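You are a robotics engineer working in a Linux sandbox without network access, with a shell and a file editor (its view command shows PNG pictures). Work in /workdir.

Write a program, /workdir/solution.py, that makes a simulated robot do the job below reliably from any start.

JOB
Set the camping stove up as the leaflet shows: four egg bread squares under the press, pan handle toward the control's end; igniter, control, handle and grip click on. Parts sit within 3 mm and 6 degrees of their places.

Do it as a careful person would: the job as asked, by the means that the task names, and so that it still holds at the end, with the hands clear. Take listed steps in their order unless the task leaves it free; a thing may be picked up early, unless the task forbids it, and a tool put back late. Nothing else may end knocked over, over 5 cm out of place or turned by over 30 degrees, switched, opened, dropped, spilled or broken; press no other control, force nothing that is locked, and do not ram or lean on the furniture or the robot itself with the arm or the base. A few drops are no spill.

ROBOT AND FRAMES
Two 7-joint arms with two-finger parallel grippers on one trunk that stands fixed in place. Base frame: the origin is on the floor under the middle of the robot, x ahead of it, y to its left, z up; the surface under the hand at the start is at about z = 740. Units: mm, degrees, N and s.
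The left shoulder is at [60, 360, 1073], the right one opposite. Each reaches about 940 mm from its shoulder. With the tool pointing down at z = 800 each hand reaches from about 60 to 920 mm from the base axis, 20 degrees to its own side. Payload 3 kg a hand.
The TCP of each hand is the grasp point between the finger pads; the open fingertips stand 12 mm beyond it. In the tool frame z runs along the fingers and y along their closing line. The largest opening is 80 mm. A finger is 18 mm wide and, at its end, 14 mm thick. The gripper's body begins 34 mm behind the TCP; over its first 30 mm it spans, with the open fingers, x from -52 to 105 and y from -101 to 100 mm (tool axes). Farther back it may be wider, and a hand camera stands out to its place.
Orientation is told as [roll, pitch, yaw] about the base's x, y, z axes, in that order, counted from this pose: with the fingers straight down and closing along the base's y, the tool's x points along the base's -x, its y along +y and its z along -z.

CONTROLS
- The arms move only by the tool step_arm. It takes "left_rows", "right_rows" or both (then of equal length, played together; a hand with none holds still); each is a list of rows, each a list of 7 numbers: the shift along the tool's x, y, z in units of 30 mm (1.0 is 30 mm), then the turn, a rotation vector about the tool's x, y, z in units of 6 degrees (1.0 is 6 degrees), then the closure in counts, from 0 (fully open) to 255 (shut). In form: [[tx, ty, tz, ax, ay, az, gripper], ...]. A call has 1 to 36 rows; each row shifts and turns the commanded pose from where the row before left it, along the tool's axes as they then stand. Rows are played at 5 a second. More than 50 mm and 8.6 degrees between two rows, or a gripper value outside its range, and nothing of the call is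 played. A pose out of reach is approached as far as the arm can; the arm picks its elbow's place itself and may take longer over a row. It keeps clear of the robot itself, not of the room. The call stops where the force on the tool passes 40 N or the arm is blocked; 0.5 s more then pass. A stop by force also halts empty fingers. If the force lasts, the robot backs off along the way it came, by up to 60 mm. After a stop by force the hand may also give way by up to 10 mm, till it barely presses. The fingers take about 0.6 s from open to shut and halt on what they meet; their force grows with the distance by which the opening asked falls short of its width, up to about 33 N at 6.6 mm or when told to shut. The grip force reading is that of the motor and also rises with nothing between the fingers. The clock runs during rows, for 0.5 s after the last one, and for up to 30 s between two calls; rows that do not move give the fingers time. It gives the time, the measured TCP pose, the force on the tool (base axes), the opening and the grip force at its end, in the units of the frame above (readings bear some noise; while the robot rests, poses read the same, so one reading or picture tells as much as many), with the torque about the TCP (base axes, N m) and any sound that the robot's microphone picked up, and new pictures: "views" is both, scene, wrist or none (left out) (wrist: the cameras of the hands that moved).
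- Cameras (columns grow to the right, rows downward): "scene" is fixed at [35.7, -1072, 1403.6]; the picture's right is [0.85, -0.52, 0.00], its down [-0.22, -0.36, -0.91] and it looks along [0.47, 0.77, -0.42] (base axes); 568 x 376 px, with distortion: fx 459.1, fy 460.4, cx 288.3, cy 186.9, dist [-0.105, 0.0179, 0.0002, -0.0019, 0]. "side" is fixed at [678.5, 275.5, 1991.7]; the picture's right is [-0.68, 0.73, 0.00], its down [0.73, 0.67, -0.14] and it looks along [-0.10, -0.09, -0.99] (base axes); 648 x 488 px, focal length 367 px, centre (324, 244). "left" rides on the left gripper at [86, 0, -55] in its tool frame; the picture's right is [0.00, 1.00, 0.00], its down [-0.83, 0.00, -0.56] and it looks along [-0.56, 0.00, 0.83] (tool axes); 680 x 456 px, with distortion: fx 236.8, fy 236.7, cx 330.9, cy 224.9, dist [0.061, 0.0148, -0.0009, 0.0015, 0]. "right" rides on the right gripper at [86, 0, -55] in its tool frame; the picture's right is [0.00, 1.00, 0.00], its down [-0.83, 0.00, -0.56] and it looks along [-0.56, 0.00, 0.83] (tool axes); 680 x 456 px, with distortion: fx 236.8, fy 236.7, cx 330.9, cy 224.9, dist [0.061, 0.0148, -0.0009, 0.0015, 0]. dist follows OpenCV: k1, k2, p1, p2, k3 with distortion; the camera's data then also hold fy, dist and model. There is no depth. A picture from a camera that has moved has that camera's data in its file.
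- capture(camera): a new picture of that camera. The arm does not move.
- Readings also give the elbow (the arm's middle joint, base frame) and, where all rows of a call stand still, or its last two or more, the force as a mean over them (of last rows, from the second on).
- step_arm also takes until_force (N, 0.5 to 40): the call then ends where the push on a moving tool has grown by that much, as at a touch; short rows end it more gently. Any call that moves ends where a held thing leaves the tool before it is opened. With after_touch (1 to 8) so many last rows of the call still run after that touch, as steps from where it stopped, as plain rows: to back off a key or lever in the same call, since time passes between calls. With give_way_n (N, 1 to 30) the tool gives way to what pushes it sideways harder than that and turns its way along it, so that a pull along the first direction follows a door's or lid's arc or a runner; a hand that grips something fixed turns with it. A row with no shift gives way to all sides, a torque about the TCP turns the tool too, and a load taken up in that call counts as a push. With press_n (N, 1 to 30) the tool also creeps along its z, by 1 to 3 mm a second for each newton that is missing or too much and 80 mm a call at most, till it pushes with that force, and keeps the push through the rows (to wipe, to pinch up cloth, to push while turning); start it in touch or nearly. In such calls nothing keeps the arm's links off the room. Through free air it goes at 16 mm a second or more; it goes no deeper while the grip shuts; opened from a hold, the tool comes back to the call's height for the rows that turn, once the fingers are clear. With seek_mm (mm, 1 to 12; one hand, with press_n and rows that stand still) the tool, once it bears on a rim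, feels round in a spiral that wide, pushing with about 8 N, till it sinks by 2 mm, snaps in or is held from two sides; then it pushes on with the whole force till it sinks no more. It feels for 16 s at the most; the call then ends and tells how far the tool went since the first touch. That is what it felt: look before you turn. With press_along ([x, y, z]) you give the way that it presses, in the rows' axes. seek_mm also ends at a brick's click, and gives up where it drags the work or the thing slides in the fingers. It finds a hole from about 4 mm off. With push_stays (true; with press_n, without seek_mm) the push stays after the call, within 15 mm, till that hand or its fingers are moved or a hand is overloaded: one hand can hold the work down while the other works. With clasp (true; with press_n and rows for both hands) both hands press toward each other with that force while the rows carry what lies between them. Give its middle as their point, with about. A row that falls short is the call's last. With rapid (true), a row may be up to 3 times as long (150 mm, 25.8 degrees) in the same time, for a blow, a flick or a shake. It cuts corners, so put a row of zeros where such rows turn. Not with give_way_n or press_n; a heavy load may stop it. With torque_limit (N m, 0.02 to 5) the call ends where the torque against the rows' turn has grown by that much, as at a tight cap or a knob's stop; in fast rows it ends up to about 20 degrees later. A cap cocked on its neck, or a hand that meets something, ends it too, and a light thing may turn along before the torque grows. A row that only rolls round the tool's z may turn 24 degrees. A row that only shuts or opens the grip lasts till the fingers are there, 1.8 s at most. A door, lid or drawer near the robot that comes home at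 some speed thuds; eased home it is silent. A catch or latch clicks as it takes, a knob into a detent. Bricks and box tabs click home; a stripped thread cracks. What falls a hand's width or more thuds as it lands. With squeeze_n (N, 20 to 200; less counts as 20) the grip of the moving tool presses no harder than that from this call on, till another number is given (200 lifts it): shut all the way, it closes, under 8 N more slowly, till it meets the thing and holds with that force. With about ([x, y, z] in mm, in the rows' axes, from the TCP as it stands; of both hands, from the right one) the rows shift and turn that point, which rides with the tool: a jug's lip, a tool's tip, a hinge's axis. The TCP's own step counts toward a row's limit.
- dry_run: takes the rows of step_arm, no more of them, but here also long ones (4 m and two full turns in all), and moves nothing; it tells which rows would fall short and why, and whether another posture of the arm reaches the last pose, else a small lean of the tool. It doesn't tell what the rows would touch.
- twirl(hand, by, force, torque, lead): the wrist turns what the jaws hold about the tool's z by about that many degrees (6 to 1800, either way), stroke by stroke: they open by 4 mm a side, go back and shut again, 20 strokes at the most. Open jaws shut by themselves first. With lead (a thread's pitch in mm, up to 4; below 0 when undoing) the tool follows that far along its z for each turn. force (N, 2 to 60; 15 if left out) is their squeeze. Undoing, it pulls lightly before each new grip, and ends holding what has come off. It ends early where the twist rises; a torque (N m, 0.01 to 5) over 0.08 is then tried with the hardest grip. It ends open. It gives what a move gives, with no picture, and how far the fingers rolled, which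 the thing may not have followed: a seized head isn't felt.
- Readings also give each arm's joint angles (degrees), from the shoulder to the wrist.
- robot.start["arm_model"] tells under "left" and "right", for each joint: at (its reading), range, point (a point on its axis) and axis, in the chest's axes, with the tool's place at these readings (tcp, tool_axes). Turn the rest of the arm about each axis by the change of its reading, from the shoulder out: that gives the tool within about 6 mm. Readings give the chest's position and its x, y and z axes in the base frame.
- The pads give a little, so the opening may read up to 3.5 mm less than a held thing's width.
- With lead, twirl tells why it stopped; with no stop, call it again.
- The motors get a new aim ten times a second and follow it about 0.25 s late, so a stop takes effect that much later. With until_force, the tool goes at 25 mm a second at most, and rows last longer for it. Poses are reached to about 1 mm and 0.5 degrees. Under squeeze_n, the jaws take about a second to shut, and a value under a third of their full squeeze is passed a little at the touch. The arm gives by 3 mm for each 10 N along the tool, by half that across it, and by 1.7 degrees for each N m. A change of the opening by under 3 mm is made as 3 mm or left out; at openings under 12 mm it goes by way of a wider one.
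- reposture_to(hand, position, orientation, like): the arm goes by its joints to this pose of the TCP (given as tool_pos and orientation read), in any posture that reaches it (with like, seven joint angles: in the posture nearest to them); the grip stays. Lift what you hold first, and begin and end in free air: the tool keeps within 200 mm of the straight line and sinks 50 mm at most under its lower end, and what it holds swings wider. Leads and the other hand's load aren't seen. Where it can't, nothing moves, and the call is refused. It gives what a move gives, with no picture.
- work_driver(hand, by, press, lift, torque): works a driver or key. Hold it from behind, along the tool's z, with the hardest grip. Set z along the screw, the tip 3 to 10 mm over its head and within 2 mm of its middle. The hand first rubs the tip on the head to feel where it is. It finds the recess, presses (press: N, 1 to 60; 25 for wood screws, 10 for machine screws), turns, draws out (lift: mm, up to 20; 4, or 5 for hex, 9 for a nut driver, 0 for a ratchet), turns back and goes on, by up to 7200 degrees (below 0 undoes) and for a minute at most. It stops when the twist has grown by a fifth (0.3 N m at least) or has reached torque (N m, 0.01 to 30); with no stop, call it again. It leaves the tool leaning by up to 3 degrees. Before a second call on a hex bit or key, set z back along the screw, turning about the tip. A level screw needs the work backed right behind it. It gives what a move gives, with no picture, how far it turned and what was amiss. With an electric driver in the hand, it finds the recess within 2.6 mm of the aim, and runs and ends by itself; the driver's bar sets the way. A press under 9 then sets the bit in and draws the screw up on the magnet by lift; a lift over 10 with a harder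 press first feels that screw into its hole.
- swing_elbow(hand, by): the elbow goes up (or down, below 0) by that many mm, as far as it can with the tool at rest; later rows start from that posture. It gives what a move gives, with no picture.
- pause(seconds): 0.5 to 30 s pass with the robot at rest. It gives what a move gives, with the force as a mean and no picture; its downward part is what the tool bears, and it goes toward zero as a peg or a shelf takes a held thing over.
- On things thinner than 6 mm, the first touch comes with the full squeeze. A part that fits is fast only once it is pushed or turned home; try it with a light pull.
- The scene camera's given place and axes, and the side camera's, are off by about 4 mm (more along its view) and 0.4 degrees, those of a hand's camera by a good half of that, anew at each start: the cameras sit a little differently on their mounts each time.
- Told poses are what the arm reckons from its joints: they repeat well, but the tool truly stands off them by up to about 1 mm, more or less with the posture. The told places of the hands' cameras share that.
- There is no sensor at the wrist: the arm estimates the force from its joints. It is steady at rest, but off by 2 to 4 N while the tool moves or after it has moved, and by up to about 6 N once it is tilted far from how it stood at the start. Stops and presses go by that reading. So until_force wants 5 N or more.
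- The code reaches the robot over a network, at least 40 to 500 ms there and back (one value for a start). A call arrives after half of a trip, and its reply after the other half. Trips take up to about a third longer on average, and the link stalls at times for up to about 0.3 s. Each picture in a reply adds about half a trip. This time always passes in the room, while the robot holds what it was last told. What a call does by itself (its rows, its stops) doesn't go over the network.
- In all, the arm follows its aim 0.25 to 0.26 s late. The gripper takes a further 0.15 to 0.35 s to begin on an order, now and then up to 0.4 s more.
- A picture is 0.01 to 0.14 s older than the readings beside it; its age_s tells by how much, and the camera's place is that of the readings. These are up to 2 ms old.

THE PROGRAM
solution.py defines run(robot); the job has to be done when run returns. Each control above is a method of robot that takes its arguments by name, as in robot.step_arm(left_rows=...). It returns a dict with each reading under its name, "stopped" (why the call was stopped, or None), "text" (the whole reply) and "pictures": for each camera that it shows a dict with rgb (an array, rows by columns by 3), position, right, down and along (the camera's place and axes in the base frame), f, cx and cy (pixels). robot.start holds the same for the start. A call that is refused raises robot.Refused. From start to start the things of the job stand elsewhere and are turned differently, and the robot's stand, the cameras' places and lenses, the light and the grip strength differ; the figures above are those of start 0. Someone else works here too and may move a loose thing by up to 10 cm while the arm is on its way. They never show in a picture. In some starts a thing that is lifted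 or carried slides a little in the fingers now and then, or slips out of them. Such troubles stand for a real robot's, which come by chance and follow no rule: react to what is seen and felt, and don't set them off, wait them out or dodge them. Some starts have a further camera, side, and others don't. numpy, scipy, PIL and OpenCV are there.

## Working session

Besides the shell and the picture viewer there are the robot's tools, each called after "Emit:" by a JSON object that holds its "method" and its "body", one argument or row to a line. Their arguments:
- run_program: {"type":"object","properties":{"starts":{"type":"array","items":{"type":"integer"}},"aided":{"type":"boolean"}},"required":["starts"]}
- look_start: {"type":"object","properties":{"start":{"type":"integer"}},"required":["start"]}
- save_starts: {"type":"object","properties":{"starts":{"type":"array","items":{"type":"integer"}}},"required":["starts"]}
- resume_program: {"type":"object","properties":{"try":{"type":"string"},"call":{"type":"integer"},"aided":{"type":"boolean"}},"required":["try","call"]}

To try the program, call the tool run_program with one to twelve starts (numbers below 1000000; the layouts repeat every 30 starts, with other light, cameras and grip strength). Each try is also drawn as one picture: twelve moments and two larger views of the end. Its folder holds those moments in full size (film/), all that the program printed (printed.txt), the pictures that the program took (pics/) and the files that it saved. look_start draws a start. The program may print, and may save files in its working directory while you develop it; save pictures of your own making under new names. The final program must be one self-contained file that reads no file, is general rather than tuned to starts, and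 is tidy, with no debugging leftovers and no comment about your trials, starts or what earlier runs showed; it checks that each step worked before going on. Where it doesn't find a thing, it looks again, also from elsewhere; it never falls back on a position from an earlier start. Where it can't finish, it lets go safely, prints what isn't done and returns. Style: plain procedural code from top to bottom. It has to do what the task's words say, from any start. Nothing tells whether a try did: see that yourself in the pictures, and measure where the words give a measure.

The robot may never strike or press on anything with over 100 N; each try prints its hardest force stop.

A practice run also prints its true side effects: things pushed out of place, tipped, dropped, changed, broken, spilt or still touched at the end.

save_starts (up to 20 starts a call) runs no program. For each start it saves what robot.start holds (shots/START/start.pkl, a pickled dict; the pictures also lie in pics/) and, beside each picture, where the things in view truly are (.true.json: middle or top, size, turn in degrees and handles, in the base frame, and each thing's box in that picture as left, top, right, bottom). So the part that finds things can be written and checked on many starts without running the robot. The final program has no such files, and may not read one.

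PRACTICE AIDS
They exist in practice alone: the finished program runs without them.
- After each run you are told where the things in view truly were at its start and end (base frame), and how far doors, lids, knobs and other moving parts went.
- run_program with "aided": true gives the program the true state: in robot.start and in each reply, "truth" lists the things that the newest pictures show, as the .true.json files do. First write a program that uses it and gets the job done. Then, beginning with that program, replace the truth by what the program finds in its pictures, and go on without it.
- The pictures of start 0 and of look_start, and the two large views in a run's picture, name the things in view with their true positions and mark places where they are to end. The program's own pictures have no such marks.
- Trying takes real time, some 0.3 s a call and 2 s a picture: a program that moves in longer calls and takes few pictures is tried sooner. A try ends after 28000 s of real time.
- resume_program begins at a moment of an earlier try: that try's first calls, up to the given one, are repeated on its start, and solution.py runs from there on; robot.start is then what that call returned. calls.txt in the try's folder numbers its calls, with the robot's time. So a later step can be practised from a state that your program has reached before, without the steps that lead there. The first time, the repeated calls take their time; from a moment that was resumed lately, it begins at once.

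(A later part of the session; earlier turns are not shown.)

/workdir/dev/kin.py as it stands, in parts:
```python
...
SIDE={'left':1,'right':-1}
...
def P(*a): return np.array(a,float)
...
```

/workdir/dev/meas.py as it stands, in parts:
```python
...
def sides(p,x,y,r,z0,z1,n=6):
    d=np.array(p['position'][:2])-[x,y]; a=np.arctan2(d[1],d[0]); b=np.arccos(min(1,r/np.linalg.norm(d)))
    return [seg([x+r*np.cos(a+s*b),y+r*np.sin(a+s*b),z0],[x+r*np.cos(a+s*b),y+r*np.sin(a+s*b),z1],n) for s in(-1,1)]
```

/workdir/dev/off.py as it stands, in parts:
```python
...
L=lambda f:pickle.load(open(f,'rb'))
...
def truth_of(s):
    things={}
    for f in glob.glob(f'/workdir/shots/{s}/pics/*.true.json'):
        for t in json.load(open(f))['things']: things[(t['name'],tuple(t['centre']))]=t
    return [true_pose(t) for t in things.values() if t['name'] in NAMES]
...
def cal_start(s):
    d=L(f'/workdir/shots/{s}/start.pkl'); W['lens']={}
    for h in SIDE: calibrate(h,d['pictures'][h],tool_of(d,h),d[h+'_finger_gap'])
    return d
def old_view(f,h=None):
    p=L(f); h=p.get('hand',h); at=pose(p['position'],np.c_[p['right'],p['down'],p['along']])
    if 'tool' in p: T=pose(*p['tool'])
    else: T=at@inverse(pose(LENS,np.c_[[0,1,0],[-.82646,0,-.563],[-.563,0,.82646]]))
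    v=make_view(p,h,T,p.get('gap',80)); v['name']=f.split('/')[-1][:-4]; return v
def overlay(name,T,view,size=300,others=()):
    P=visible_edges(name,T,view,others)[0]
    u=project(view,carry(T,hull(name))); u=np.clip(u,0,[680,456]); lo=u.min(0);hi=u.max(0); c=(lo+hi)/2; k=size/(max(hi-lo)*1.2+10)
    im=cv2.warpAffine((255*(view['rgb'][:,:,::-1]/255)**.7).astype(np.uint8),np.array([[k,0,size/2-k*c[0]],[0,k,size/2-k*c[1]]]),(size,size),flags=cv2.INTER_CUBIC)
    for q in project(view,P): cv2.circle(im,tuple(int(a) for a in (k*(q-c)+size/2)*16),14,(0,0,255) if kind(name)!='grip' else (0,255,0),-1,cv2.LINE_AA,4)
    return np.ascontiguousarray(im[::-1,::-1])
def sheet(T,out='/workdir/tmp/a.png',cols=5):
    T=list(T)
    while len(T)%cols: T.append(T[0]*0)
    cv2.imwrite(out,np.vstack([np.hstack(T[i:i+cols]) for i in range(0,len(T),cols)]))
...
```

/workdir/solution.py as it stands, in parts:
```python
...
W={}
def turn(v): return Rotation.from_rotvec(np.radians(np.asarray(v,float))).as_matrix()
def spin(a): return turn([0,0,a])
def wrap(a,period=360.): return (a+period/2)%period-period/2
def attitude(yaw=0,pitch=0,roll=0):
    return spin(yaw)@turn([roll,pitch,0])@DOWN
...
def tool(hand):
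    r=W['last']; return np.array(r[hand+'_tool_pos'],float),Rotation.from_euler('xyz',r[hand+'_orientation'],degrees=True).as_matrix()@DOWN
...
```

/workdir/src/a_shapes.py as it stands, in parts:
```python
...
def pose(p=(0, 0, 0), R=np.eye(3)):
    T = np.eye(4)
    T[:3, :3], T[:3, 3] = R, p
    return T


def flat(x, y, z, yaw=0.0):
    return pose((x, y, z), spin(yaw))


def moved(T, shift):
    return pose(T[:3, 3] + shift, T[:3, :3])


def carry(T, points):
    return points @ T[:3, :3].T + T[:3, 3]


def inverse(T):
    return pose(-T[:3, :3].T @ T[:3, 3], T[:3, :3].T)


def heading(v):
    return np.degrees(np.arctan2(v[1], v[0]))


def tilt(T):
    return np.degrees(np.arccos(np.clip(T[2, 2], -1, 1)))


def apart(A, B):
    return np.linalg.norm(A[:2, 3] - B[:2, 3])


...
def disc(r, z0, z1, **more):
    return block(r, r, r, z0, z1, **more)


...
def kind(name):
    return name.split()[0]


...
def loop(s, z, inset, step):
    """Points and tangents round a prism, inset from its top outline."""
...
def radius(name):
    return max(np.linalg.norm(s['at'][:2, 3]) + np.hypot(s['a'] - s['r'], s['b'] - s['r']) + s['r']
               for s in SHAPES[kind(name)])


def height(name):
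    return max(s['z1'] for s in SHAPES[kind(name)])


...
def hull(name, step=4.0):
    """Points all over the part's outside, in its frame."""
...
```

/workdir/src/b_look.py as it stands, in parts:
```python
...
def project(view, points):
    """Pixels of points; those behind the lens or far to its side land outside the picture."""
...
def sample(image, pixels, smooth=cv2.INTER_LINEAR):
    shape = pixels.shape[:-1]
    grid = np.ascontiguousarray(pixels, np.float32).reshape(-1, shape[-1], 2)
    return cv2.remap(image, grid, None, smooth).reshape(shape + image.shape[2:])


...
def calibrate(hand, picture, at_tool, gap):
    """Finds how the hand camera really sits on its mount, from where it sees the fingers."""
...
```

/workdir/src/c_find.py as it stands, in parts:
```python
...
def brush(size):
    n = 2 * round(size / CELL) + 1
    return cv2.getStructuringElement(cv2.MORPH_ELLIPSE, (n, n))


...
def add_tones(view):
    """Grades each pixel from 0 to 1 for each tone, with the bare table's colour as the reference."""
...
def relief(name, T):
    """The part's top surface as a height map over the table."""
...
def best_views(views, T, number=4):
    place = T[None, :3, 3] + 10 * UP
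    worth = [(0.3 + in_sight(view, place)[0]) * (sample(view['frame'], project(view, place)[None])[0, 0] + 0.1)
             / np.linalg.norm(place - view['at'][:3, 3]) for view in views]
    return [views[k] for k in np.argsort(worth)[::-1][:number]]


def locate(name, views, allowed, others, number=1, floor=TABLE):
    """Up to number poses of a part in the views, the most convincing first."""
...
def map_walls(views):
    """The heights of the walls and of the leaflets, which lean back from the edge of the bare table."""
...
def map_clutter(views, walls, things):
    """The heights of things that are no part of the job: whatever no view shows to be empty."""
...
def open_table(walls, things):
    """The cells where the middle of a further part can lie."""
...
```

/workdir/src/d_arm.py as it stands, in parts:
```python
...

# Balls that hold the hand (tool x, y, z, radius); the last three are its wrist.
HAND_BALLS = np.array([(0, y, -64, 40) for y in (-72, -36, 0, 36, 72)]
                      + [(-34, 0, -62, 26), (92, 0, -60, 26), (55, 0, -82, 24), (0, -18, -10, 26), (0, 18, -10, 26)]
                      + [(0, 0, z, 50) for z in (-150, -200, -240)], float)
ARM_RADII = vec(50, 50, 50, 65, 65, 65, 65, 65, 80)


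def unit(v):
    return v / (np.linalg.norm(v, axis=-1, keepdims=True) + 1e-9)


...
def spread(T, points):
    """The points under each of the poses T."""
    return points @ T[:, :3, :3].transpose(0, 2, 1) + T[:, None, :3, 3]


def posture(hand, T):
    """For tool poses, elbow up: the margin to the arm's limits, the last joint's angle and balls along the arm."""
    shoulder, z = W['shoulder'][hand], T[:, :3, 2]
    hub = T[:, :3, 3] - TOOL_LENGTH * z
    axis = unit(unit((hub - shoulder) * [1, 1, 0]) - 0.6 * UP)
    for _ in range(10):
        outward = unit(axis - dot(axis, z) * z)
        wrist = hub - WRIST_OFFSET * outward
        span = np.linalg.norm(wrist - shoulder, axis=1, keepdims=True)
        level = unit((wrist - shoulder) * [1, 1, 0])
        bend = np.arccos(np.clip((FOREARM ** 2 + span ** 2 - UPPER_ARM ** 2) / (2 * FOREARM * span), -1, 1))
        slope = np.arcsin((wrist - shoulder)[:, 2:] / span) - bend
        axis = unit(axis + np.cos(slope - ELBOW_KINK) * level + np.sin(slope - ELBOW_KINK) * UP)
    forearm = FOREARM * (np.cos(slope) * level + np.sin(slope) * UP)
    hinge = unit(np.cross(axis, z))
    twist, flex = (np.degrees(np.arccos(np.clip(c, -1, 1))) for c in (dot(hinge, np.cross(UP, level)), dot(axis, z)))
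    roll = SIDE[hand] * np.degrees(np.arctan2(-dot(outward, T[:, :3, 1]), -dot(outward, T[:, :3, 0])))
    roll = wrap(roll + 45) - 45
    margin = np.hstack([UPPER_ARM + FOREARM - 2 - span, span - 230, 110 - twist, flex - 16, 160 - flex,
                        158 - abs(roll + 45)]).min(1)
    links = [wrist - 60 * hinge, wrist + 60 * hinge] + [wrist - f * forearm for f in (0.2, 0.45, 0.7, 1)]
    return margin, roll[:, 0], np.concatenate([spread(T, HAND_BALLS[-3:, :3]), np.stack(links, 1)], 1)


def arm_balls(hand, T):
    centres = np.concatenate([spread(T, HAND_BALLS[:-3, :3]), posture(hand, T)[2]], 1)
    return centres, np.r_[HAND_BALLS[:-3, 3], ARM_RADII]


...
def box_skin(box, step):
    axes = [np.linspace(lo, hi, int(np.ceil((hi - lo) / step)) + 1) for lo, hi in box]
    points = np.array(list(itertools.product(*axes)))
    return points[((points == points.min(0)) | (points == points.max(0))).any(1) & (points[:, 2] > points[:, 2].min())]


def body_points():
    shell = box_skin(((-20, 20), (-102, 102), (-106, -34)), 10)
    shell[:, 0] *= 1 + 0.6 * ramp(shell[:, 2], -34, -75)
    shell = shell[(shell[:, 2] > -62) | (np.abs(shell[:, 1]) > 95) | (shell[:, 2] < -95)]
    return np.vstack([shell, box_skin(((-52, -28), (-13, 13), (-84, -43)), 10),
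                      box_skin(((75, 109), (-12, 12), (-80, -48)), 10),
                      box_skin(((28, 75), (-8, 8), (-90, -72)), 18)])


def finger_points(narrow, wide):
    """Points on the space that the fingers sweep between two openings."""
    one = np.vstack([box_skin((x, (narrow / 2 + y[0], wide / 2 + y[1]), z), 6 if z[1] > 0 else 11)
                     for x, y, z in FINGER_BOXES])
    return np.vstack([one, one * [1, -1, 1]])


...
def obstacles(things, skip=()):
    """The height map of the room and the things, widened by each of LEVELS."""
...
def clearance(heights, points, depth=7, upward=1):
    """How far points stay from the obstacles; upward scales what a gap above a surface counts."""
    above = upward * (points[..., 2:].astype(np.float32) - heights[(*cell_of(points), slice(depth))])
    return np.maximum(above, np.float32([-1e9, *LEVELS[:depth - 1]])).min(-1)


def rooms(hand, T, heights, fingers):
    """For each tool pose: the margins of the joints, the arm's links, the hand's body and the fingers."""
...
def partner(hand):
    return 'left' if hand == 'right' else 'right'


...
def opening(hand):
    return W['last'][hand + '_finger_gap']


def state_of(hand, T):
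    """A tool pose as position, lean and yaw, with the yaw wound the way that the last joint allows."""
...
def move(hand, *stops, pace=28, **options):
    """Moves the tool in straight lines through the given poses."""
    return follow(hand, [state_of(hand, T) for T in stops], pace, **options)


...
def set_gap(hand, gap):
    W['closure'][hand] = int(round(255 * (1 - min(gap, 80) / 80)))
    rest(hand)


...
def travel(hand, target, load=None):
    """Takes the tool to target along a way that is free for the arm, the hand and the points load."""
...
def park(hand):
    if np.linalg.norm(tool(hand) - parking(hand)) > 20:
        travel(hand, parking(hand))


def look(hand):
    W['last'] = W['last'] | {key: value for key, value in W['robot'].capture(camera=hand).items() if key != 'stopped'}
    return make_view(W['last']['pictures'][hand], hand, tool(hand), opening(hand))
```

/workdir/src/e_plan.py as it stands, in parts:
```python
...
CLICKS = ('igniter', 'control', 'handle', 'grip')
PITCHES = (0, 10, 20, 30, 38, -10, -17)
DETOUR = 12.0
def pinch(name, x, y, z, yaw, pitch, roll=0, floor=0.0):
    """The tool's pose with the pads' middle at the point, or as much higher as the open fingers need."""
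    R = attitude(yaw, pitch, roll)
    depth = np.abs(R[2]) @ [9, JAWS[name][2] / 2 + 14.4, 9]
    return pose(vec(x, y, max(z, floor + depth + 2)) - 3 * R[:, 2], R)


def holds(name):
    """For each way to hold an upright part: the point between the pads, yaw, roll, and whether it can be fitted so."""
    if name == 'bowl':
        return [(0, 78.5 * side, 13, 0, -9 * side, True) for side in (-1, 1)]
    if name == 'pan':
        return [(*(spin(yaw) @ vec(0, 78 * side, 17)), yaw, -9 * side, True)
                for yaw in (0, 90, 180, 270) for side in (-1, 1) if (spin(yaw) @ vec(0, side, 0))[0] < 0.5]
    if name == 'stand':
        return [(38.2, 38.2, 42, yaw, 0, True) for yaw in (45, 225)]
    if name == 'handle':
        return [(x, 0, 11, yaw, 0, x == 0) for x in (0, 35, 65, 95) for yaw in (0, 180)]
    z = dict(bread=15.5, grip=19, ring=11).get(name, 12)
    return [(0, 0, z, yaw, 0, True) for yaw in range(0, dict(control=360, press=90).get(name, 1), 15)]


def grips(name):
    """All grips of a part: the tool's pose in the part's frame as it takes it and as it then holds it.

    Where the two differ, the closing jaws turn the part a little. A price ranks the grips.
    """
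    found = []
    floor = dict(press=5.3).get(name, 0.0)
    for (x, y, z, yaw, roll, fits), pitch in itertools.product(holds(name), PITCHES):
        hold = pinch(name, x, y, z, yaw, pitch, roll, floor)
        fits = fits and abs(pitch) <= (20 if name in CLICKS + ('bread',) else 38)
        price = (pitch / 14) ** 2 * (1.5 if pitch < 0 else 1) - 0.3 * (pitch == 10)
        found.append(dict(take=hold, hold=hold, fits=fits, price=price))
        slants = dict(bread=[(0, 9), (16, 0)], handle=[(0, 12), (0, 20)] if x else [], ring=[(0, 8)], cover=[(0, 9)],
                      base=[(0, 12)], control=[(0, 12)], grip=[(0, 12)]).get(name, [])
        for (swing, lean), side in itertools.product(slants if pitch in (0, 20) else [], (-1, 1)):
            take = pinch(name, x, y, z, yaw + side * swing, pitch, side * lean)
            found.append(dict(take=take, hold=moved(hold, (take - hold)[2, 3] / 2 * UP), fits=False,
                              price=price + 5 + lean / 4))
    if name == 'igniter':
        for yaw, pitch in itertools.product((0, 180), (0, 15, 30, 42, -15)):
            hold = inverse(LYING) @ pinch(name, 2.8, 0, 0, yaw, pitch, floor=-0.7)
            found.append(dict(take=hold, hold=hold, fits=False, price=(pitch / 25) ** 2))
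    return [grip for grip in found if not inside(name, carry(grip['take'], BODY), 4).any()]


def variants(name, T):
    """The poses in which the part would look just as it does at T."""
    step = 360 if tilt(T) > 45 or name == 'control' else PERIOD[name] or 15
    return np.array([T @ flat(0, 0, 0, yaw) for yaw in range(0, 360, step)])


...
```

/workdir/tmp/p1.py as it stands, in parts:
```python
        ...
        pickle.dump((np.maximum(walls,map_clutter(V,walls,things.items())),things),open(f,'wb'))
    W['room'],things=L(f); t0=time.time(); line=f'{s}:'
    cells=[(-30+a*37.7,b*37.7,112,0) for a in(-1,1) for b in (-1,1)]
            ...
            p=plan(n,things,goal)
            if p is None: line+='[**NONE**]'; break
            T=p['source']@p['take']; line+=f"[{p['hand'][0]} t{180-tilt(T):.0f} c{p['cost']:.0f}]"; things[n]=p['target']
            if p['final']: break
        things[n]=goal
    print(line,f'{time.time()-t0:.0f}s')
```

View /workdir/tmp/a.png

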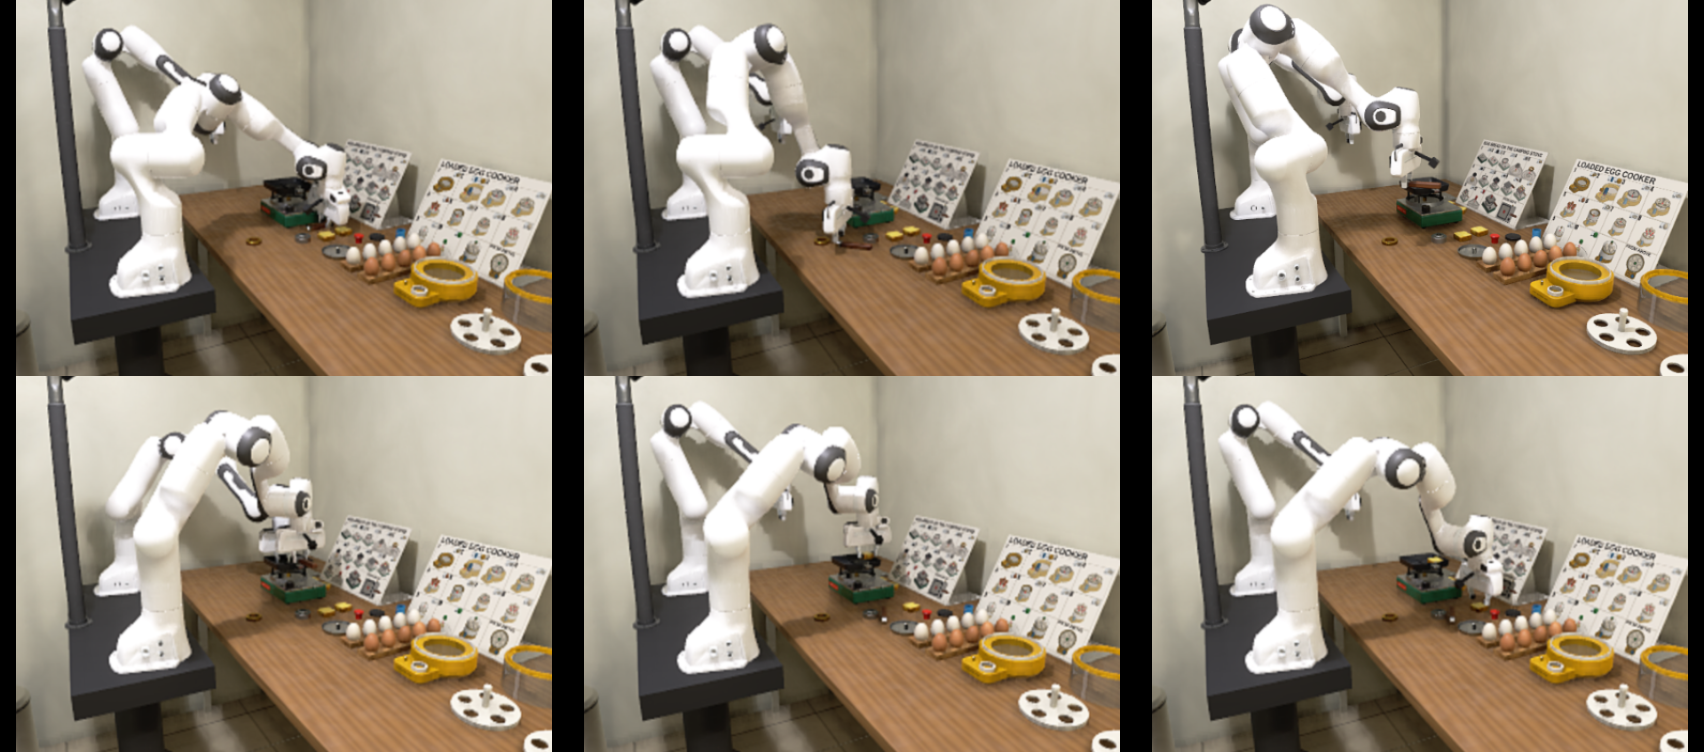

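```bash
cd /workdir && python3 - <<'E'
s=open('src/d_arm.py').read()
s=s.replace('''# Balls that hold the hand (tool x, y, z, radius); the last three are its wrist.
HAND_BALLS = np.array([(0, y, -64, 40) for y in (-72, -36, 0, 36, 72)]
                      + [(-34, 0, -62, 26), (92, 0, -60, 26), (55, 0, -82, 24), (0, -18, -10, 26), (0, 18, -10, 26)]
                      + [(0, 0, z, 50) for z in (-150, -200, -240)], float)
ARM_RADII = vec(50, 50, 50, 65, 65, 65, 65, 65, 80)
''','''# Balls that hold the hand (tool x, y, z, radius), and the radii of those along the arm.
HAND_BALLS = np.array([(0, y, -64, 40) for y in (-72, -36, 0, 36, 72)]
                      + [(-34, 0, -62, 26), (92, 0, -60, 26), (55, 0, -82, 24), (0, -18, -10, 26), (0, 18, -10, 26)]
                      + [(0, 0, -135, 50), (0, 0, -175, 50), (60, 0, -140, 32)], float)
ARM_RADII = vec(50, 65, 65, 65, 65, 65, 80)
''')
s=s.replace('''    links = [wrist - 60 * hinge, wrist + 60 * hinge] + [wrist - f * forearm for f in (0.2, 0.45, 0.7, 1)]
    return margin, roll[:, 0], np.concatenate([spread(T, HAND_BALLS[-3:, :3]), np.stack(links, 1)], 1)
''','''    links = [hub - 20 * z, wrist - 60 * hinge, wrist + 60 * hinge] + [wrist - f * forearm for f in (0.2, 0.45, 0.7, 1)]
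    return margin, roll[:, 0], np.stack(links, 1)
''')
s=s.replace("HAND_BALLS[:-3, :3]","HAND_BALLS[:, :3]").replace("HAND_BALLS[:-3, 3]","HAND_BALLS[:, 3]")
s=s.replace('''    return np.vstack([shell, box_skin(((-52, -28), (-13, 13), (-84, -43)), 10),
                      box_skin(((75, 109), (-12, 12), (-80, -48)), 10),
                      box_skin(((28, 75), (-8, 8), (-90, -72)), 18)])
''','''    wrist = [loop(disc(45, 0, 0), z, 0, 18)[0] for z in (-110, -135, -160, -185)]
    return np.vstack([shell, *wrist, box_skin(((-52, -28), (-13, 13), (-84, -43)), 10),
                      box_skin(((75, 109), (-12, 12), (-80, -48)), 10),
                      box_skin(((28, 75), (-8, 8), (-90, -72)), 18), box_skin(((45, 90), (-25, 25), (-170, -118)), 26)])
''')
open('src/d_arm.py','w').write(s)
s=open('tmp/p1.py').read()
s=s.replace("if p is None: line+='[**NONE**]'; break","""if p is None:
                line+='[**NONE**]'; k=kind(n); O=grips(k); H=obstacles(things,[n]); P=(variants(k,things[n])[None]@np.array([g['take'] for g in O])[:,None]).reshape(-1,4,4)
                R=np.vstack([rooms(h,P,H,finger_points(JAWS[k][0],JAWS[k][2])) for h in SIDE]); b=np.argmax(np.minimum(R-[0,0,5,2.5],1).sum(1)); why+=f'\\n     {n} at {things[n][:2,3].round()} best {R[b].round(1)} tilt {180-tilt(P[b%len(P)]):.0f}'; break""")
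s=s.replace("line=f'{s}:'","line=f'{s}:'; why=''").replace("print(line,f'{time.time()-t0:.0f}s')","print(line,f'{time.time()-t0:.0f}s',why)")
s=s.replace("""line+=f"[{p['hand'][0]} t{180-tilt(T):.0f} c{p['cost']:.0f}]";""","""line+=f"[{p['hand'][0]} t{180-tilt(T):.0f} c{p['cost']:.0f}]"*int(p['cost']>6);""")
open('tmp/p1.py','w').write(s)
E
python3 tmp/p1.py 1 2 3 4 5 6 7 8 9 10
```

```text
1: igni[l t42 c20] cont bowl base ring cove stan pan hand[**NONE**] brea[**NONE**] brea brea brea[**NONE**] pres grip 2s 
     handle at [ 614. -208.] best [21.  44.6  0.   0. ] tilt 20
     bread 1 at [785.  62.] best [13.  25.4  0.  12.5] tilt 0
     bread 4 at [789. -33.] best [25.5 -1.4 -1.  -1. ] tilt 9
2: igni[**NONE**] cont[**NONE**] bowl base ring cove stan pan hand[r t23 c27] brea[**NONE**] brea[**NONE**] brea[r t9 c28] brea[r t0 c7] pres grip 2s 
     igniter at [ 735. -123.] best [ 6.4 85.3  2.5  3.9] tilt 30
     control at [ 932. -282.] best [-0.4  2.4 -1.  -1. ] tilt 30
     bread 1 at [793.  56.] best [ 3.9 13.7 -2.7 12.5] tilt 0
     bread 2 at [805. 148.] best [22.1  3.8  2.5 15.2] tilt 10
3: igni[r t42 c21] cont bowl base ring cove stan pan hand[r t10 c16] brea[**NONE**] brea[**NONE**] brea brea pres grip[r t12 c28] 3s 
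     bread 1 at [801.  18.] best [ 7. -3. -1. -1.] tilt 9
     bread 2 at [794.  92.] best [15.5 13.7  0.   7.5] tilt 0
4: igni[r t30 c39][r t42 c20] cont bowl base ring cove[**NONE**] stan[**NONE**] pan hand[r t28 c27] brea brea brea brea[**NONE**] pres grip 3s 
     cover at [ 934. -267.] best [-0.9  5.5 -1.  -1. ] tilt 38
     stand at [910. 535.] best [-7.9 72.7 -1.  -1. ] tilt 38
     bread 4 at [802.  16.] best [3.7 0.  0.  6. ] tilt 9
5: igni[l t42 c25] cont bowl base ring cove stan pan hand brea brea[**NONE**] brea brea pres grip 2s 
     bread 2 at [810.  11.] best [-0.7 22.2 -1.  -1. ] tilt 20
6: igni[r t0 c39][l t42 c21] cont bowl base ring cove stan pan hand[r t10 c16] brea brea[**NONE**] brea[**NONE**] brea[r t9 c26] pres grip 3s 
     bread 2 at [802. 173.] best [19.1  3.3  0.   6. ] tilt 9
     bread 3 at [802.  94.] best [ 9.3 13.7  1.5 19.5] tilt 0
7: igni[l t42 c22] cont bowl base ring cove stan[l t17 c9] pan hand[l t20 c9] brea[**NONE**] brea[**NONE**] brea[r t9 c25] brea pres grip 2s 
     bread 1 at [800.  68.] best [27.6  3.7  5.   0. ] tilt 10
     bread 2 at [803.  -3.] best [-0.4  3.9 -1.  -1. ] tilt 10
8: igni[r t30 c37][r t42 c20] cont bowl base ring cove stan pan hand brea[l t0 c24] brea[**NONE**] brea brea[**NONE**] pres grip 2s 
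     bread 2 at [808. 105.] best [24.8  0.   0.  15.2] tilt 10
     bread 4 at [804. -26.] best [-1.1 15.  -1.  -1. ] tilt 9
9: igni[**NONE**] cont bowl base ring cove stan pan hand brea brea brea brea pres[l t38 c10] grip[**NONE**] 1s 
     igniter at [507.  61.] best [50.4 -2.8 -1.  -1. ] tilt 73
     grip at [ 649. -170.] best [-0.3 31.5 -1.  -1. ] tilt 30
10: igni[**NONE**] cont bowl base ring cove stan pan hand[**NONE**] brea[**NONE**] brea brea brea pres grip 1s 
     igniter at [482.  44.] best [ 24.2 123.7   0.9   3.9] tilt 42
     handle at [ 922. -252.] best [14.9 75.  -4.3  6. ] tilt 20
     bread 1 at [793. -19.] best [-2.4 17.9 -1.  -1. ] tilt 10
```

```bash
cd /workdir && tail -16 runs/006_start1/solution.py; cat > tmp/g1.py <<'E'
exec(open('/workdir/dev/off.py').read())
out=[]
for s in (1,2,5,7):
    cal_start(s); V=[old_view(f) for f in sorted(glob.glob(f'runs/006_start{s}/s[lr]?.pkl'))]; things=L(f'tmp/world{s}.pkl')[1]
    for n in ('grip','control'):
        for v in best_views(V,things[n],2): out.append(overlay(n,things[n],v,200))
sheet(out,cols=8)
E
python3 tmp/g1.py
```

```text
def rise(h,z=930):
    p,R=aim(h); return (np.array([p[0],p[1],max(z,p[2])]),R)
def logto():
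    import sys; sys.stdout=open('log.txt','w',buffering=1)
def both(a,b):
    ra=rows_of('left',path('left',[a])); rb=rows_of('right',path('right',[b])); n=max(len(ra),len(rb))
    ra+=[[0]*7]*(n-len(ra)); rb+=[[0]*7]*(n-len(rb))
    W['last']=W['robot'].step_arm(left_rows=ra+[[0]*7],right_rows=rb+[[0]*7]); W['aim']={'left':a,'right':b}
    if W['last']['stopped']: print(W['last']['stopped'])
def run(robot):
    logto(); begin(robot)
    for k,(l,r,p) in enumerate([((560,330,1010),(560,-280,1010),18),((740,330,1000),(740,-280,1000),10),((720,90,1000),(620,-400,1010),12),((540,90,1010),(480,-380,1010),16)]):
        both((np.array(l,float),attitude(0,p)),(np.array(r,float),attitude(0,p)))
        print(W['last']['left_joint angles'],W['last']['right_joint angles'],err('left',l,attitude(0,p)))
        snap('left',f'sl{k}')
        if k<3: snap('right',f'sr{k}')
```

View /workdir/tmp/a.png

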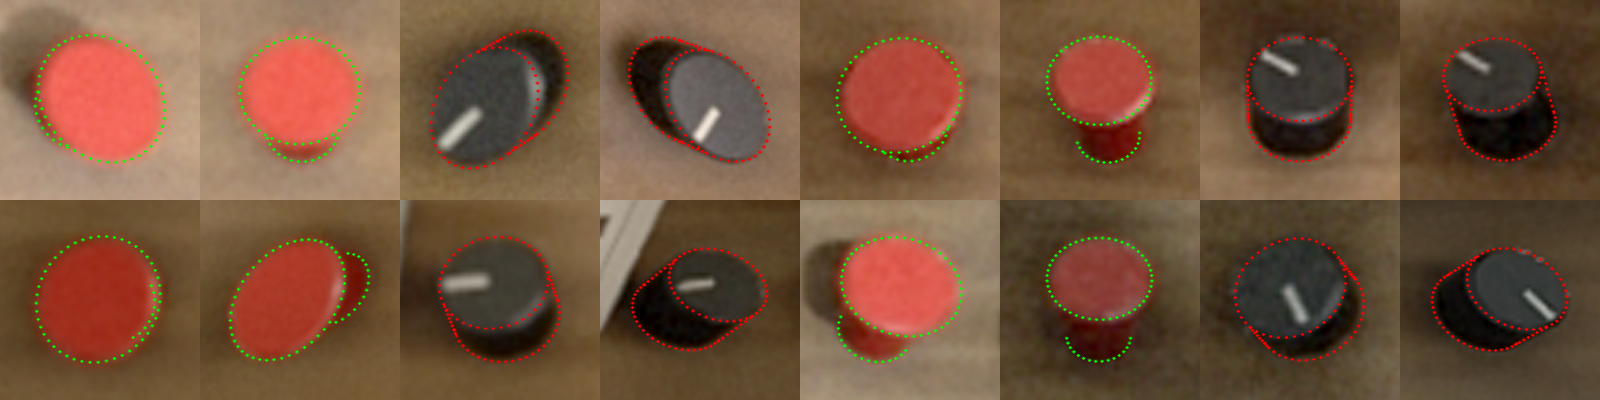

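```bash
cd /workdir
cat > src/f_survey.py <<'E'
# ---------------------------------------------------------------- keeping track of the things

# Where the hands look from (x, y, z, yaw, pitch): first the whole table, then from other sides.
OUTLOOKS = dict(left=[(560, 330, 1010, 0, 18), (740, 330, 1000, 0, 10), (720, 90, 1000, 0, 12), (540, 90, 1010, 0, 16)],
                right=[(560, -280, 1010, 0, 18), (740, -280, 1000, 0, 10), (620, -400, 1010, 0, 12)])
SECOND_OUTLOOKS = dict(left=[(420, 330, 980, 0, 0), (640, 60, 990, -100, 5), (760, 200, 990, -150, 10)],
                       right=[(420, -120, 980, 0, 0), (620, -120, 990, 100, 5), (780, -200, 970, 30, 5)])

# The leaflet's steps: on what each part is centred, and its place in that thing's frame.
CELLS = [(x * 37.5, y * 37.5, 3.6) for x in (-1, 1) for y in (-1, 1)]
SEATS = {'igniter': ('stove', (-30, -40, 62)), 'control': ('stove', (88, -55, 59)), 'bowl': ('stove', (-30, 0, 58)),
         'base': ('stove', (-30, 0, 62)), 'ring': ('stove', (-30, 0, 80)), 'cover': ('stove', (-30, 0, 86.5)),
         'stand': ('stove', (-30, 0, 61)), 'pan': ('stove', (-30, 0, 108)), 'handle': ('pan', (100, 0, 23.3)),
         **{f'bread {k + 1}': ('pan', cell) for k, cell in enumerate(CELLS)},
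         'press': ('pan', (0, 0, 21.5)), 'grip': ('press', (0, 0, 21))}
CONVINCING = 0.2


def seat(name):
    """Where a part belongs, by the present place of what carries it."""
    carrier, place = SEATS[name]
    return (W['things'][carrier] if carrier in W['fitted'] else seat(carrier)) @ flat(*place)


def besides(name):
    return [thing for thing in W['things'].items() if thing[0] != name]


def read_mark(view, T):
    """The control's pose, turned so that its y axis runs along the white mark."""
    steps = np.arange(-15, 15.1, 0.25)
    grid = np.stack(np.broadcast_arrays(steps[:, None], steps, height('control')), -1)
    bright = sample(view['soft'], project(view, carry(T, grid)), cv2.INTER_CUBIC).min(2)
    distance = np.linalg.norm(grid[..., :2], axis=-1)
    ground, peak = np.median(bright[distance < 13]), bright[distance < 11].max()
    weight = np.maximum(bright - (ground + peak) / 2, 0) * (distance < 14.5)
    labels = cv2.connectedComponents(np.uint8(weight > 0))[1]
    mark = labels == labels.flat[np.argmax(weight * (distance < 11))]
    if peak < 1.3 * ground or mark.sum() < 60:
        return None
    middle = np.average(grid[mark][:, :2], 0, weight[mark])
    along = np.linalg.eigh(np.cov(grid[mark][:, :2].T, aweights=weight[mark]))[1][:, 1]
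    if abs(along @ unit(middle)) < 0.9:
        return None
    return T @ flat(0, 0, 0, heading(along * np.sign(along @ middle) + 0.5 * unit(middle)) - 90)


def measure(name, T, views, slack=6.0, others=None):
    """The pose of a thing that rests at about T, or None if the views don't show it there."""
    turns = 0 if not PERIOD[kind(name)] and tilt(T) < 45 else min(12, 60 * slack / radius(name))
    T, support = fit(name, T, views, (slack, slack, 0, 0, 0, turns), others=besides(name) if others is None else others)
    if support < CONVINCING:
        return None
    return read_mark(best_views(views, T)[0], T) if name == 'control' else T


def update(name, T):
    """Notes a thing's new pose; the parts that it carries go with it."""
    change = T @ inverse(W['things'][name])
    for part in W['fitted']:
        if part in SEATS and SEATS[part][0] == name:
            update(part, change @ W['things'][part])
    W['things'][name] = T


def look_round(outlooks):
    views = []
    for hand, places in outlooks.items():
        park(partner(hand))
        set_gap(hand, 80)
        for x, y, z, yaw, pitch in places:
            travel(hand, pose((x, y, z), attitude(yaw, pitch)))
            views.append(look(hand))
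            add_tones(views[-1])
    return views


def floors():
    """The levels on which a loose part may lie, each with the map cells that it covers."""
    yield TABLE, open_table(W['walls'], W['things'].items())
    for name, level in (('pan', 3.6), ('press', 5.3), ('stove', 57.8)):
        if name in W['fitted']:
            yield W['things'][name][2, 3] + level, relief(name, W['things'][name]) > 0


def find_parts(views):
    """Finds the stove and all loose parts in the views, and returns the names of those that it misses."""
    things = W['things']
    for part in SHAPES:
        names = [name for name in ('stove', *SEATS) if kind(name) == part and name not in things]
        for floor, allowed in floors():
            for T in locate(part, views, allowed, list(things.items()), len(names), floor) if names else ():
                if part == 'control':
                    marked = [read_mark(view, T) for view in best_views(views, T)]
                    T = next((M for M in marked if M is not None), T)
                things[names.pop(0)] = T
    return [name for name in ('stove', *SEATS) if name not in things]


def survey():
    """Looks over the table and maps it anew, with a second round of looks if a part doesn't show."""
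    views = look_round(OUTLOOKS)
    if 'walls' not in W:
        W['room'] = W['walls'] = map_walls(views)
    if 'stove' in W['fitted']:
        found = locate('stove', views, W['walls'] <= TABLE, [])
        if found:
            update('stove', found[0])
    W['things'] = {name: T for name, T in W['things'].items() if name in W['fitted']}
    if find_parts(views):
        W['room'] = np.maximum(W['walls'], map_clutter(views, W['walls'], W['things'].items()))
        views += look_round(SECOND_OUTLOOKS)
        find_parts(views)
    W['room'] = np.maximum(W['walls'], map_clutter(views, W['walls'], W['things'].items()))
    if 'stove' in W['things'] and not W['fitted']:
        W['fitted'].append('stove')


def begin(robot):
    start = robot.start
    W.clear()
    W.update(robot=robot, last=start, lens={}, closure=dict.fromkeys(SIDE, 0), clicked=False, load=None,
             things={}, fitted=[], room=np.full(MAP.shape[:2], TABLE, np.float32))
    W['shoulder'] = {hand: np.add(start['chest position'], start['arm_model'][hand]['point'][0]) for hand in SIDE}
    for hand in SIDE:
        calibrate(hand, start['pictures'][hand], tool(hand), opening(hand))
E
python3 - <<'E'
s=open('/workdir/src/e_plan.py').read()
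s=s.replace("PITCHES = (0, 10, 20, 30, 38, -10, -17)","PITCHES = (0, 5, 10, 15, 20, 30, 38, -10, -17, -28)")
s=s.replace("return [(38.2, 38.2, 42, yaw, 0, True) for yaw in (45, 225)]","return [(r, r, 42, yaw, 0, True) for r in (38, 45) for yaw in (45, 225)]")
s=s.replace('''            found.append(dict(take=hold, hold=hold, fits=False, price=(pitch / 25) ** 2))
''','''            found.append(dict(take=hold, hold=hold, fits=False, price=(pitch / 25) ** 2))
        for yaw, swing, pitch in itertools.product((0, 90, 180, 270), (-20, 0, 20), (0, 15, 30)):
            take, hold = (inverse(LYING) @ pinch(name, 0, 0, 0, yaw + s, pitch, floor=-0.7) for s in (swing, 0))
            if swing or yaw % 180:
                found.append(dict(take=take, hold=hold, fits=False, price=8 + abs(swing) / 4 + (pitch / 25) ** 2))
''')
s+='''

def fingertip(R):
    """The lowest point of the shut fingers, from the TCP, when the tool's axes are R."""
    corners = np.array([(x, y, 12) for x in (-9, 9) for y in (-14.4, 14.4)]) @ R.T
    return corners[corners[:, 2] < corners[:, 2].min() + 0.5].mean(0)


def plan_drag(name, things):
    """For a part that no grip reaches: a hand and the poses between which its fingertips draw the part nearer."""
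    T, heights = things[name], obstacles(things, [name])
    top = relief(name, T)
    crest = cv2.erode(np.uint8(top > top.max() - 2.5), brush(5))
    spots = np.c_[MAP[crest > 0][:, :2], top[crest > 0]] if crest.any() else np.c_[MAP[top > 0][:, :2], top[top > 0]]
    middle = spots.mean(0)
    outside = carry(T, hull(name))
    outside = outside[outside[:, 2] > T[2, 3] + 4]
    best = None
    for hand, bearing in itertools.product(SIDE, (0, -25, 25, -60, 60)):
        outward = unit((middle - W['shoulder'][hand]) * [1, 1, 0])
        way = -spin(bearing) @ unit((middle - vec(450, 0.7 * middle[1], 0)) * [1, 1, 0])
        shifts = np.arange(0, 91, 10)[:, None] * way
        runway = np.cumprod(clearance(heights, outside + shifts[:, None], 4).min(1) >= 0)
        leans = [turn(np.cross(outward, UP) * angle) @ attitude(yaw)
                 for angle in (0, 15, 22, 28, 32, 36, 40) for yaw in range(0, 360, 10)]
        for share in (0.8, 0.6, 0.4, 0.15):
            depth = (spots - middle) @ -way
            aside = np.abs(np.cross(spots - middle, way)[:, 2])
            spot = spots[np.argmin(np.abs(depth - np.quantile(depth, share)) + 0.3 * aside)]
            poses = np.array([pose(spot - fingertip(R), R) for R in leans])
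            length = np.zeros(len(poses))
            for k, shift in enumerate(shifts[runway > 0]):
                alive = np.flatnonzero(length == k)
                there = poses[alive] + pose(shift) - np.eye(4)
                joints, links, body, tips = rooms(hand, there, heights, finger_points(0, 0)).T
                length[alive[(joints >= 0) & (links >= 0) & (body >= 4) & (tips >= 2.5)]] += 1
            merit = np.where(length > 2, length + 10 * share + 5 * poses[:, 2, 2] ** 2 - abs(bearing) / 20, -np.inf)
            k = np.argmax(merit)
            if np.isfinite(merit[k]) and (best is None or merit[k] > best['merit']):
                best = dict(merit=merit[k], hand=hand, start=poses[k], shift=shifts[int(length[k]) - 1])
    return best
'''
open('/workdir/src/e_plan.py','w').write(s)
E
cat > tmp/p2.py <<'E'
exec(open('/workdir/dev/off.py').read())
d=L('shots/0/start.pkl'); W['shoulder']={h:np.array(d['arm_model'][h]['point'][0])+d['chest position'] for h in SIDE}
for s,n in ((2,'control'),(4,'cover'),(10,'handle'),(3,'grip')):
    W['room'],things=L(f'tmp/world{s}.pkl'); t0=time.time(); p=plan_drag(n,things)
    print(s,n,things[n][:3,3],p and (p['hand'],p['merit'],state_of(p['hand'],p['start']),p['start'][:3,3]+fingertip(p['start'][:3,:3]),p['shift']),time.time()-t0)
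for s in range(1,11):
    cal_start(s); V=[old_view(f) for f in sorted(glob.glob(f'runs/006_start{s}/s[lr]?.pkl'))]; T=L(f'tmp/world{s}.pkl')[1]['control']; t=dict(truth_of(s))['control']
    print(s,[None if M is None else round(wrap(heading(M[:3,0])-heading(t[:3,0])),1) for M in [read_mark(v,T) for v in best_views(V,T)]])
E
python3 tmp/p2.py
```

```text
2 control [ 931.96 -281.79  740.  ] None 0.7500405311584473
4 cover [ 933.89 -267.33  740.  ] ('right', np.float64(11.397982258679173), array([ 929.13, -269.33,  771.37,    2.96,  -27.84,  -70.  ]), array([ 920. , -265. ,  753.2]), array([-49.33,   8.18,   0.  ])) 0.7326242923736572
10 handle [ 922.42 -252.15  740.  ] ('right', np.float64(22.298349500848246), array([ 912.67, -281.86,  770.59,    1.97,  -21.91,  -80.  ]), array([ 902.5, -275. ,  753.8]), array([-88.26,  17.63,   0.  ])) 0.801396369934082
3 grip [ 890.09 -298.69  740.  ] ('right', np.float64(21.29834950084823), array([ 905.09, -294.06,  782.18,    1.62,  -21.94, -100.  ]), array([ 895., -300.,  765.]), array([-78.39,  15.96,   0.  ])) 0.8859086036682129Traceback (most recent call last):
  File "/workdir/tmp/p2.py", line 8, in <module>
    print(s,[None if M is None else round(wrap(heading(M[:3,0])-heading(t[:3,0])),1) for M in [read_mark(v,T) for v in best_views(V,T)]])
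                                                                                               ~~~~~~~~~^^^^^
  File "/workdir/src/f_survey.py", line 41, in read_mark
    middle = np.average(grid[mark][:, :2], 0, weight[mark])
    raise ZeroDivisionError(
        "Weights sum to zero, can't be normalized")
ZeroDivisionError: Weights sum to zero, can't be normalized
```

```bash
cd /workdir && sed -i 's/    if peak < 1.3 \* ground or mark.sum() < 60:/    if peak < 1.3 * ground or (weight[mark] > 0).sum() < 60:/' src/f_survey.py && cat > src/g_job.py <<'E'
# ---------------------------------------------------------------- handling one part

HOVER = 50 * UP
SOCKETS = CLICKS + ('base', 'ring', 'cover')


def approach(name, hand, at_tool, T):
    """Hovers over at_tool and returns the pose of the part, which was at T, as seen from there."""
    travel(hand, moved(at_tool, HOVER))
    seen = measure(name, T, [look(hand)])
    if seen is None:
        raise RuntimeError('it is no longer where it was')
    return seen


def lower(hand, at_tool, force=7):
    """Goes down to at_tool, feeling its way at the end, and returns how far short of it the tool is."""
    above = tool(hand)[2, 3] - at_tool[2, 3]
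    move(hand, moved(at_tool, above * UP), moved(at_tool, min(above, 28) * UP), pace=14)
    move(hand, at_tool, pace=4, until_force=force)
    return tool(hand)[2, 3] - at_tool[2, 3]


def rise(hand, by=HOVER):
    move(hand, moved(tool(hand), by), pace=14)


def take(name, step):
    """Grips a part and lifts it. W['load'] then tells how it sits in the hand."""
    hand, (narrow, _, wide) = step['hand'], JAWS[kind(name)]
    park(partner(hand))
    set_gap(hand, wide)
    source = approach(name, hand, step['source'] @ step['take'], step['source'])
    if apart(source, step['source']) > 4 or abs(wrap(heading((inverse(source) @ step['source'])[:3, 0]))) > 12:
        W['things'][name] = source
        return False
    if lower(hand, source @ step['take']) > 2:
        raise RuntimeError('the fingers met something on their way down')
    set_gap(hand, narrow if kind(name) == 'bread' else 0)
    if opening(hand) < 0.5 * narrow or opening(hand) > 1.15 * narrow + 16:
        raise RuntimeError('the jaws did not close on it')
    off = (inverse(tool(hand)) @ source - inverse(step['take']))[:3, 3] * [1, 0, 1]
    W['load'] = dict(hand=hand, name=name, held=moved(inverse(step['hold']), off), source=source, gap=opening(hand))
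    del W['things'][name]
    rise(hand)
    return True


def check_load(view):
    """Makes sure that the part is still in the hand, and measures how it sits there."""
    load = W['load']
    name, T, at_tool = load['name'], view['tool'] @ load['held'], view['tool']
    wide = radius(name) > 40 or kind(name) == 'bread'
    swing = (6, 6, 3) if wide else (0, 0, 0)
    firm, firm_support = fit(name, T, [view], (2.5, 1.2, 0, *swing), at_tool)
    slid, slid_support = fit(name, T, [view], (12, 1.2, 12, swing[0], 14, swing[2]), at_tool, tries=1500)
    if opening(load['hand']) < 0.5 * load['gap'] or max(firm_support, slid_support) < 0.15:
        raise RuntimeError('it is no longer in the hand as it was')
    if slid_support > firm_support + 0.08:
        T = slid
    elif firm_support > CONVINCING:
        T = firm
    if name == 'control':
        marked = read_mark(view, T)
        T = T if marked is None else marked
    load['held'] = inverse(at_tool) @ T
    return T


def carry_to(target):
    """Carries the load to just over target and returns what the hand's camera sees there."""
    load = W['load']
    travel(load['hand'], moved(target @ inverse(load['held']), HOVER), carry(load['held'], hull(load['name'], 8)))
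    view = look(load['hand'])
    check_load(view)
    return view


def set_level(target):
    """The tool's pose that puts the load at target; a round part keeps the turn that it has."""
    load = W['load']
    if not PERIOD[kind(load['name'])] and load['name'] != 'control':
        now = inverse(target) @ tool(load['hand']) @ load['held']
        target = target @ flat(0, 0, 0, heading(now[:3, 0]))
    return target @ inverse(load['held'])


def release(at):
    load, W['load'] = W['load'], None
    W['things'][load['name']] = at
    set_gap(load['hand'], max(JAWS[kind(load['name'])][1], opening(load['hand']) + 5))
    rise(load['hand'])


def set_down(target):
    """Sets the load down in the open."""
    name, hand = W['load']['name'], W['load']['hand']
    carry_to(target)
    lower(hand, moved(set_level(target), -(0.5 if kind(name) == 'bread' else 4) * UP), 5)
    release(target)
    seen = measure(name, target, [look(hand)], 12)
    if seen is None:
        raise RuntimeError('it did not stay where it was set down')
    W['things'][name] = seen


def drag(name):
    """Draws a part that is out of the jaws' reach nearer, with the shut fingers on its top."""
    step = plan_drag(name, W['things'])
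    if step is None:
        raise RuntimeError('no hand can get at it')
    hand, T = step['hand'], W['things'][name]
    park(partner(hand))
    set_gap(hand, 0)
    travel(hand, moved(step['start'], HOVER))
    lower(hand, moved(step['start'], -3 * UP))
    move(hand, moved(tool(hand), step['shift']), pace=4, press_n=8, press_along=(-UP @ tool(hand)[:3, :3]).tolist())
    rise(hand)
    survey()
E
cat > dev/build.py <<'E'
import glob,sys
parts=[open(f).read().strip('\n') for f in sorted(glob.glob('/workdir/src/[a-z]_*.py'))]
text='\n\n\n'.join(parts)+'\n'
for extra in sys.argv[1:]: text+='\n\n'+open(extra).read()
open('/workdir/solution.py','w').write(text); compile(text,'solution.py','exec'); print(len(text.splitlines()),'lines')
E
cat > dev/hook.py <<'E'
# ---- dev logging
import sys,pickle,time,traceback
np.set_printoptions(suppress=True,precision=1,linewidth=200)
_LOG=open('log.txt','w',buffering=1); _N=[0]
_NAMES={'camping stove':'stove','drip bowl':'bowl','burner base':'base','flame ring':'ring','flame cover':'cover','pot stand':'stand','griddle pan':'pan','egg bread square':'bread','bread press':'press','igniter':'igniter','gas control':'control','griddle handle':'handle','press grip':'grip'}
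_print=print
def print(*a): _print(*a); log('PRINT',*a)
def log(*a): _print(f"{W.get('last',{}).get('t',0):6.1f}",*a,file=_LOG)
def _true(name,T=None):
    tr=W['last'].get('truth') or []
    if isinstance(tr,dict): tr=tr['things']
    c=[t for t in tr if _NAMES.get(t['name'])==kind(name)]
    if not c: return ''
    if T is None: return str([(t['centre'],t['yaw'],t['tilt'],t['foot_top_z']) for t in c])
    m=carry(T,vec(*{'stove':(0,7,0),'pan':(16.5,0,0),'handle':(51.5,0,0),'igniter':(0,0,12)}.get(name,(0,0,0))))
    t=min(c,key=lambda t:np.linalg.norm(m[:2]-t['centre'][:2])); per=360 if name=='control' else PERIOD[kind(name)]
    return f"| err {m[:2]-t['centre'][:2]} z {T[2,3]-t['foot_top_z'][0]:.1f} yaw {wrap(heading(T[:3,0])-t['yaw'],per) if per else 0:.1f} truetilt {t['tilt']}"
def _p(T): return f"{T[:3,3]} y{heading(T[:3,0]):.1f} t{tilt(T):.1f}"
def _wrap(name,after):
    f=globals()[name]
    def g(*a,**k):
        r=f(*a,**k); after(r,*a,**k); return r
    globals()[name]=g
_send=send
def send(hand,rows,**o):
    try: return _send(hand,rows,**o)
    finally:
        r=W['last']
        if o or r['stopped'] or r.get('heard') or len(rows)==1: log('   ',hand[0],len(rows),{k:v for k,v in o.items() if k!='press_along'} or '',r[hand+'_tool_pos'],'F',r[hand+'_force'],'gap',r[hand+'_finger_gap'],r[hand+'_grasp_force'],r.get('heard') or '',str(r['stopped'] or '')[:110])
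def _look(v,hand):
    _N[0]+=1; v['n']=_N[0]; pickle.dump(dict({k:v[k] for k in('f','fy','cx','cy','dist','at','tool','hand')},jpg=cv2.imencode('.jpg',v['rgb'],[1,95])[1],gap=opening(hand),things=dict(W['things']),load=W['load'],truth=W['last'].get('truth')),open(f'v{_N[0]:03d}.pkl','wb'))
_wrap('look',_look)
def _fit(r,name,T,views,span,*a,**k):
    if 'tones' not in views[0]: log('  fit',name,'v',[v.get('n') for v in views],f's={r[1]:.2f}','d',r[0][:3,3]-T[:3,3],Rotation.from_matrix(r[0][:3,:3]@T[:3,:3].T).as_rotvec(degrees=True),_true(name,r[0]))
_wrap('fit',_fit)
def _plan(r,name,things,*a,**k):
    if things is W['things']: log('PLAN',name,r and (r['hand'],'final' if r['final'] else 'layover',f"c{r['cost']:.1f}",'take',state_of(r['hand'],r['source']@r['take']),'put',state_of(r['hand'],r['target']@r['hold'])))
_wrap('plan',_plan)
_wrap('plan_drag',lambda r,name,things: log('DRAG',name,r and (r['hand'],state_of(r['hand'],r['start']),r['shift'])))
def _survey(r):
    log('SURVEY missing',[n for n in SEATS if n not in W['things']],'; '.join(f'{n} {T[:2,3].round()}' for n,T in W['things'].items() if n not in W['fitted'][1:]))
    pickle.dump({k:W[k] for k in('room','walls','things','fitted','lens','shoulder')},open(f'w{_N[0]:03d}.pkl','wb'))
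_wrap('survey',_survey)
if 'run' in globals():
    _run=run
    def run(robot):
        t0=time.time()
        try: _run(robot)
        except Exception: log(traceback.format_exc()); raise
        finally: log('END real',round(time.time()-t0),'cpu',round(time.process_time()))
E
cat > tmp/dragtest.py <<'E'
def run(robot):
    begin(robot); survey()
    name=max([n for n in W['things'] if kind(n) not in ('stand','press')],key=lambda n:W['things'][n][0,3])
    globals()['survey']=lambda:None
    try: drag(name)
    except RuntimeError as e: log(e); return
    h='right'; set_gap(h,80); v=look(h); log(name,W['things'][name][:3,3],_true(name))
E
python3 dev/build.py dev/hook.py tmp/dragtest.py; python3 tmp/p2.py | tail -10
```

```text
1353 lines
1 [np.float64(-2.1), np.float64(1.7), None, None]
2 [np.float64(-1.9), np.float64(-2.0), np.float64(-4.0), np.float64(-1.6)]
3 [np.float64(-0.3), np.float64(-0.6), np.float64(-0.7), np.float64(5.1)]
4 [np.float64(1.1), np.float64(3.3), np.float64(0.5), np.float64(-0.9)]
5 [np.float64(-3.7), np.float64(-2.4), np.float64(4.5), None]
6 [np.float64(3.4), np.float64(-2.3), np.float64(3.6), None]
7 [np.float64(-2.8), np.float64(2.5), np.float64(-0.4), np.float64(-0.9)]
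8 [np.float64(0.9), np.float64(-3.7), np.float64(2.2), np.float64(5.8)]
9 [np.float64(3.2), np.float64(-0.0), None, None]
10 [np.float64(-1.4), np.float64(2.5), np.float64(5.1), np.float64(-3.7)]
```

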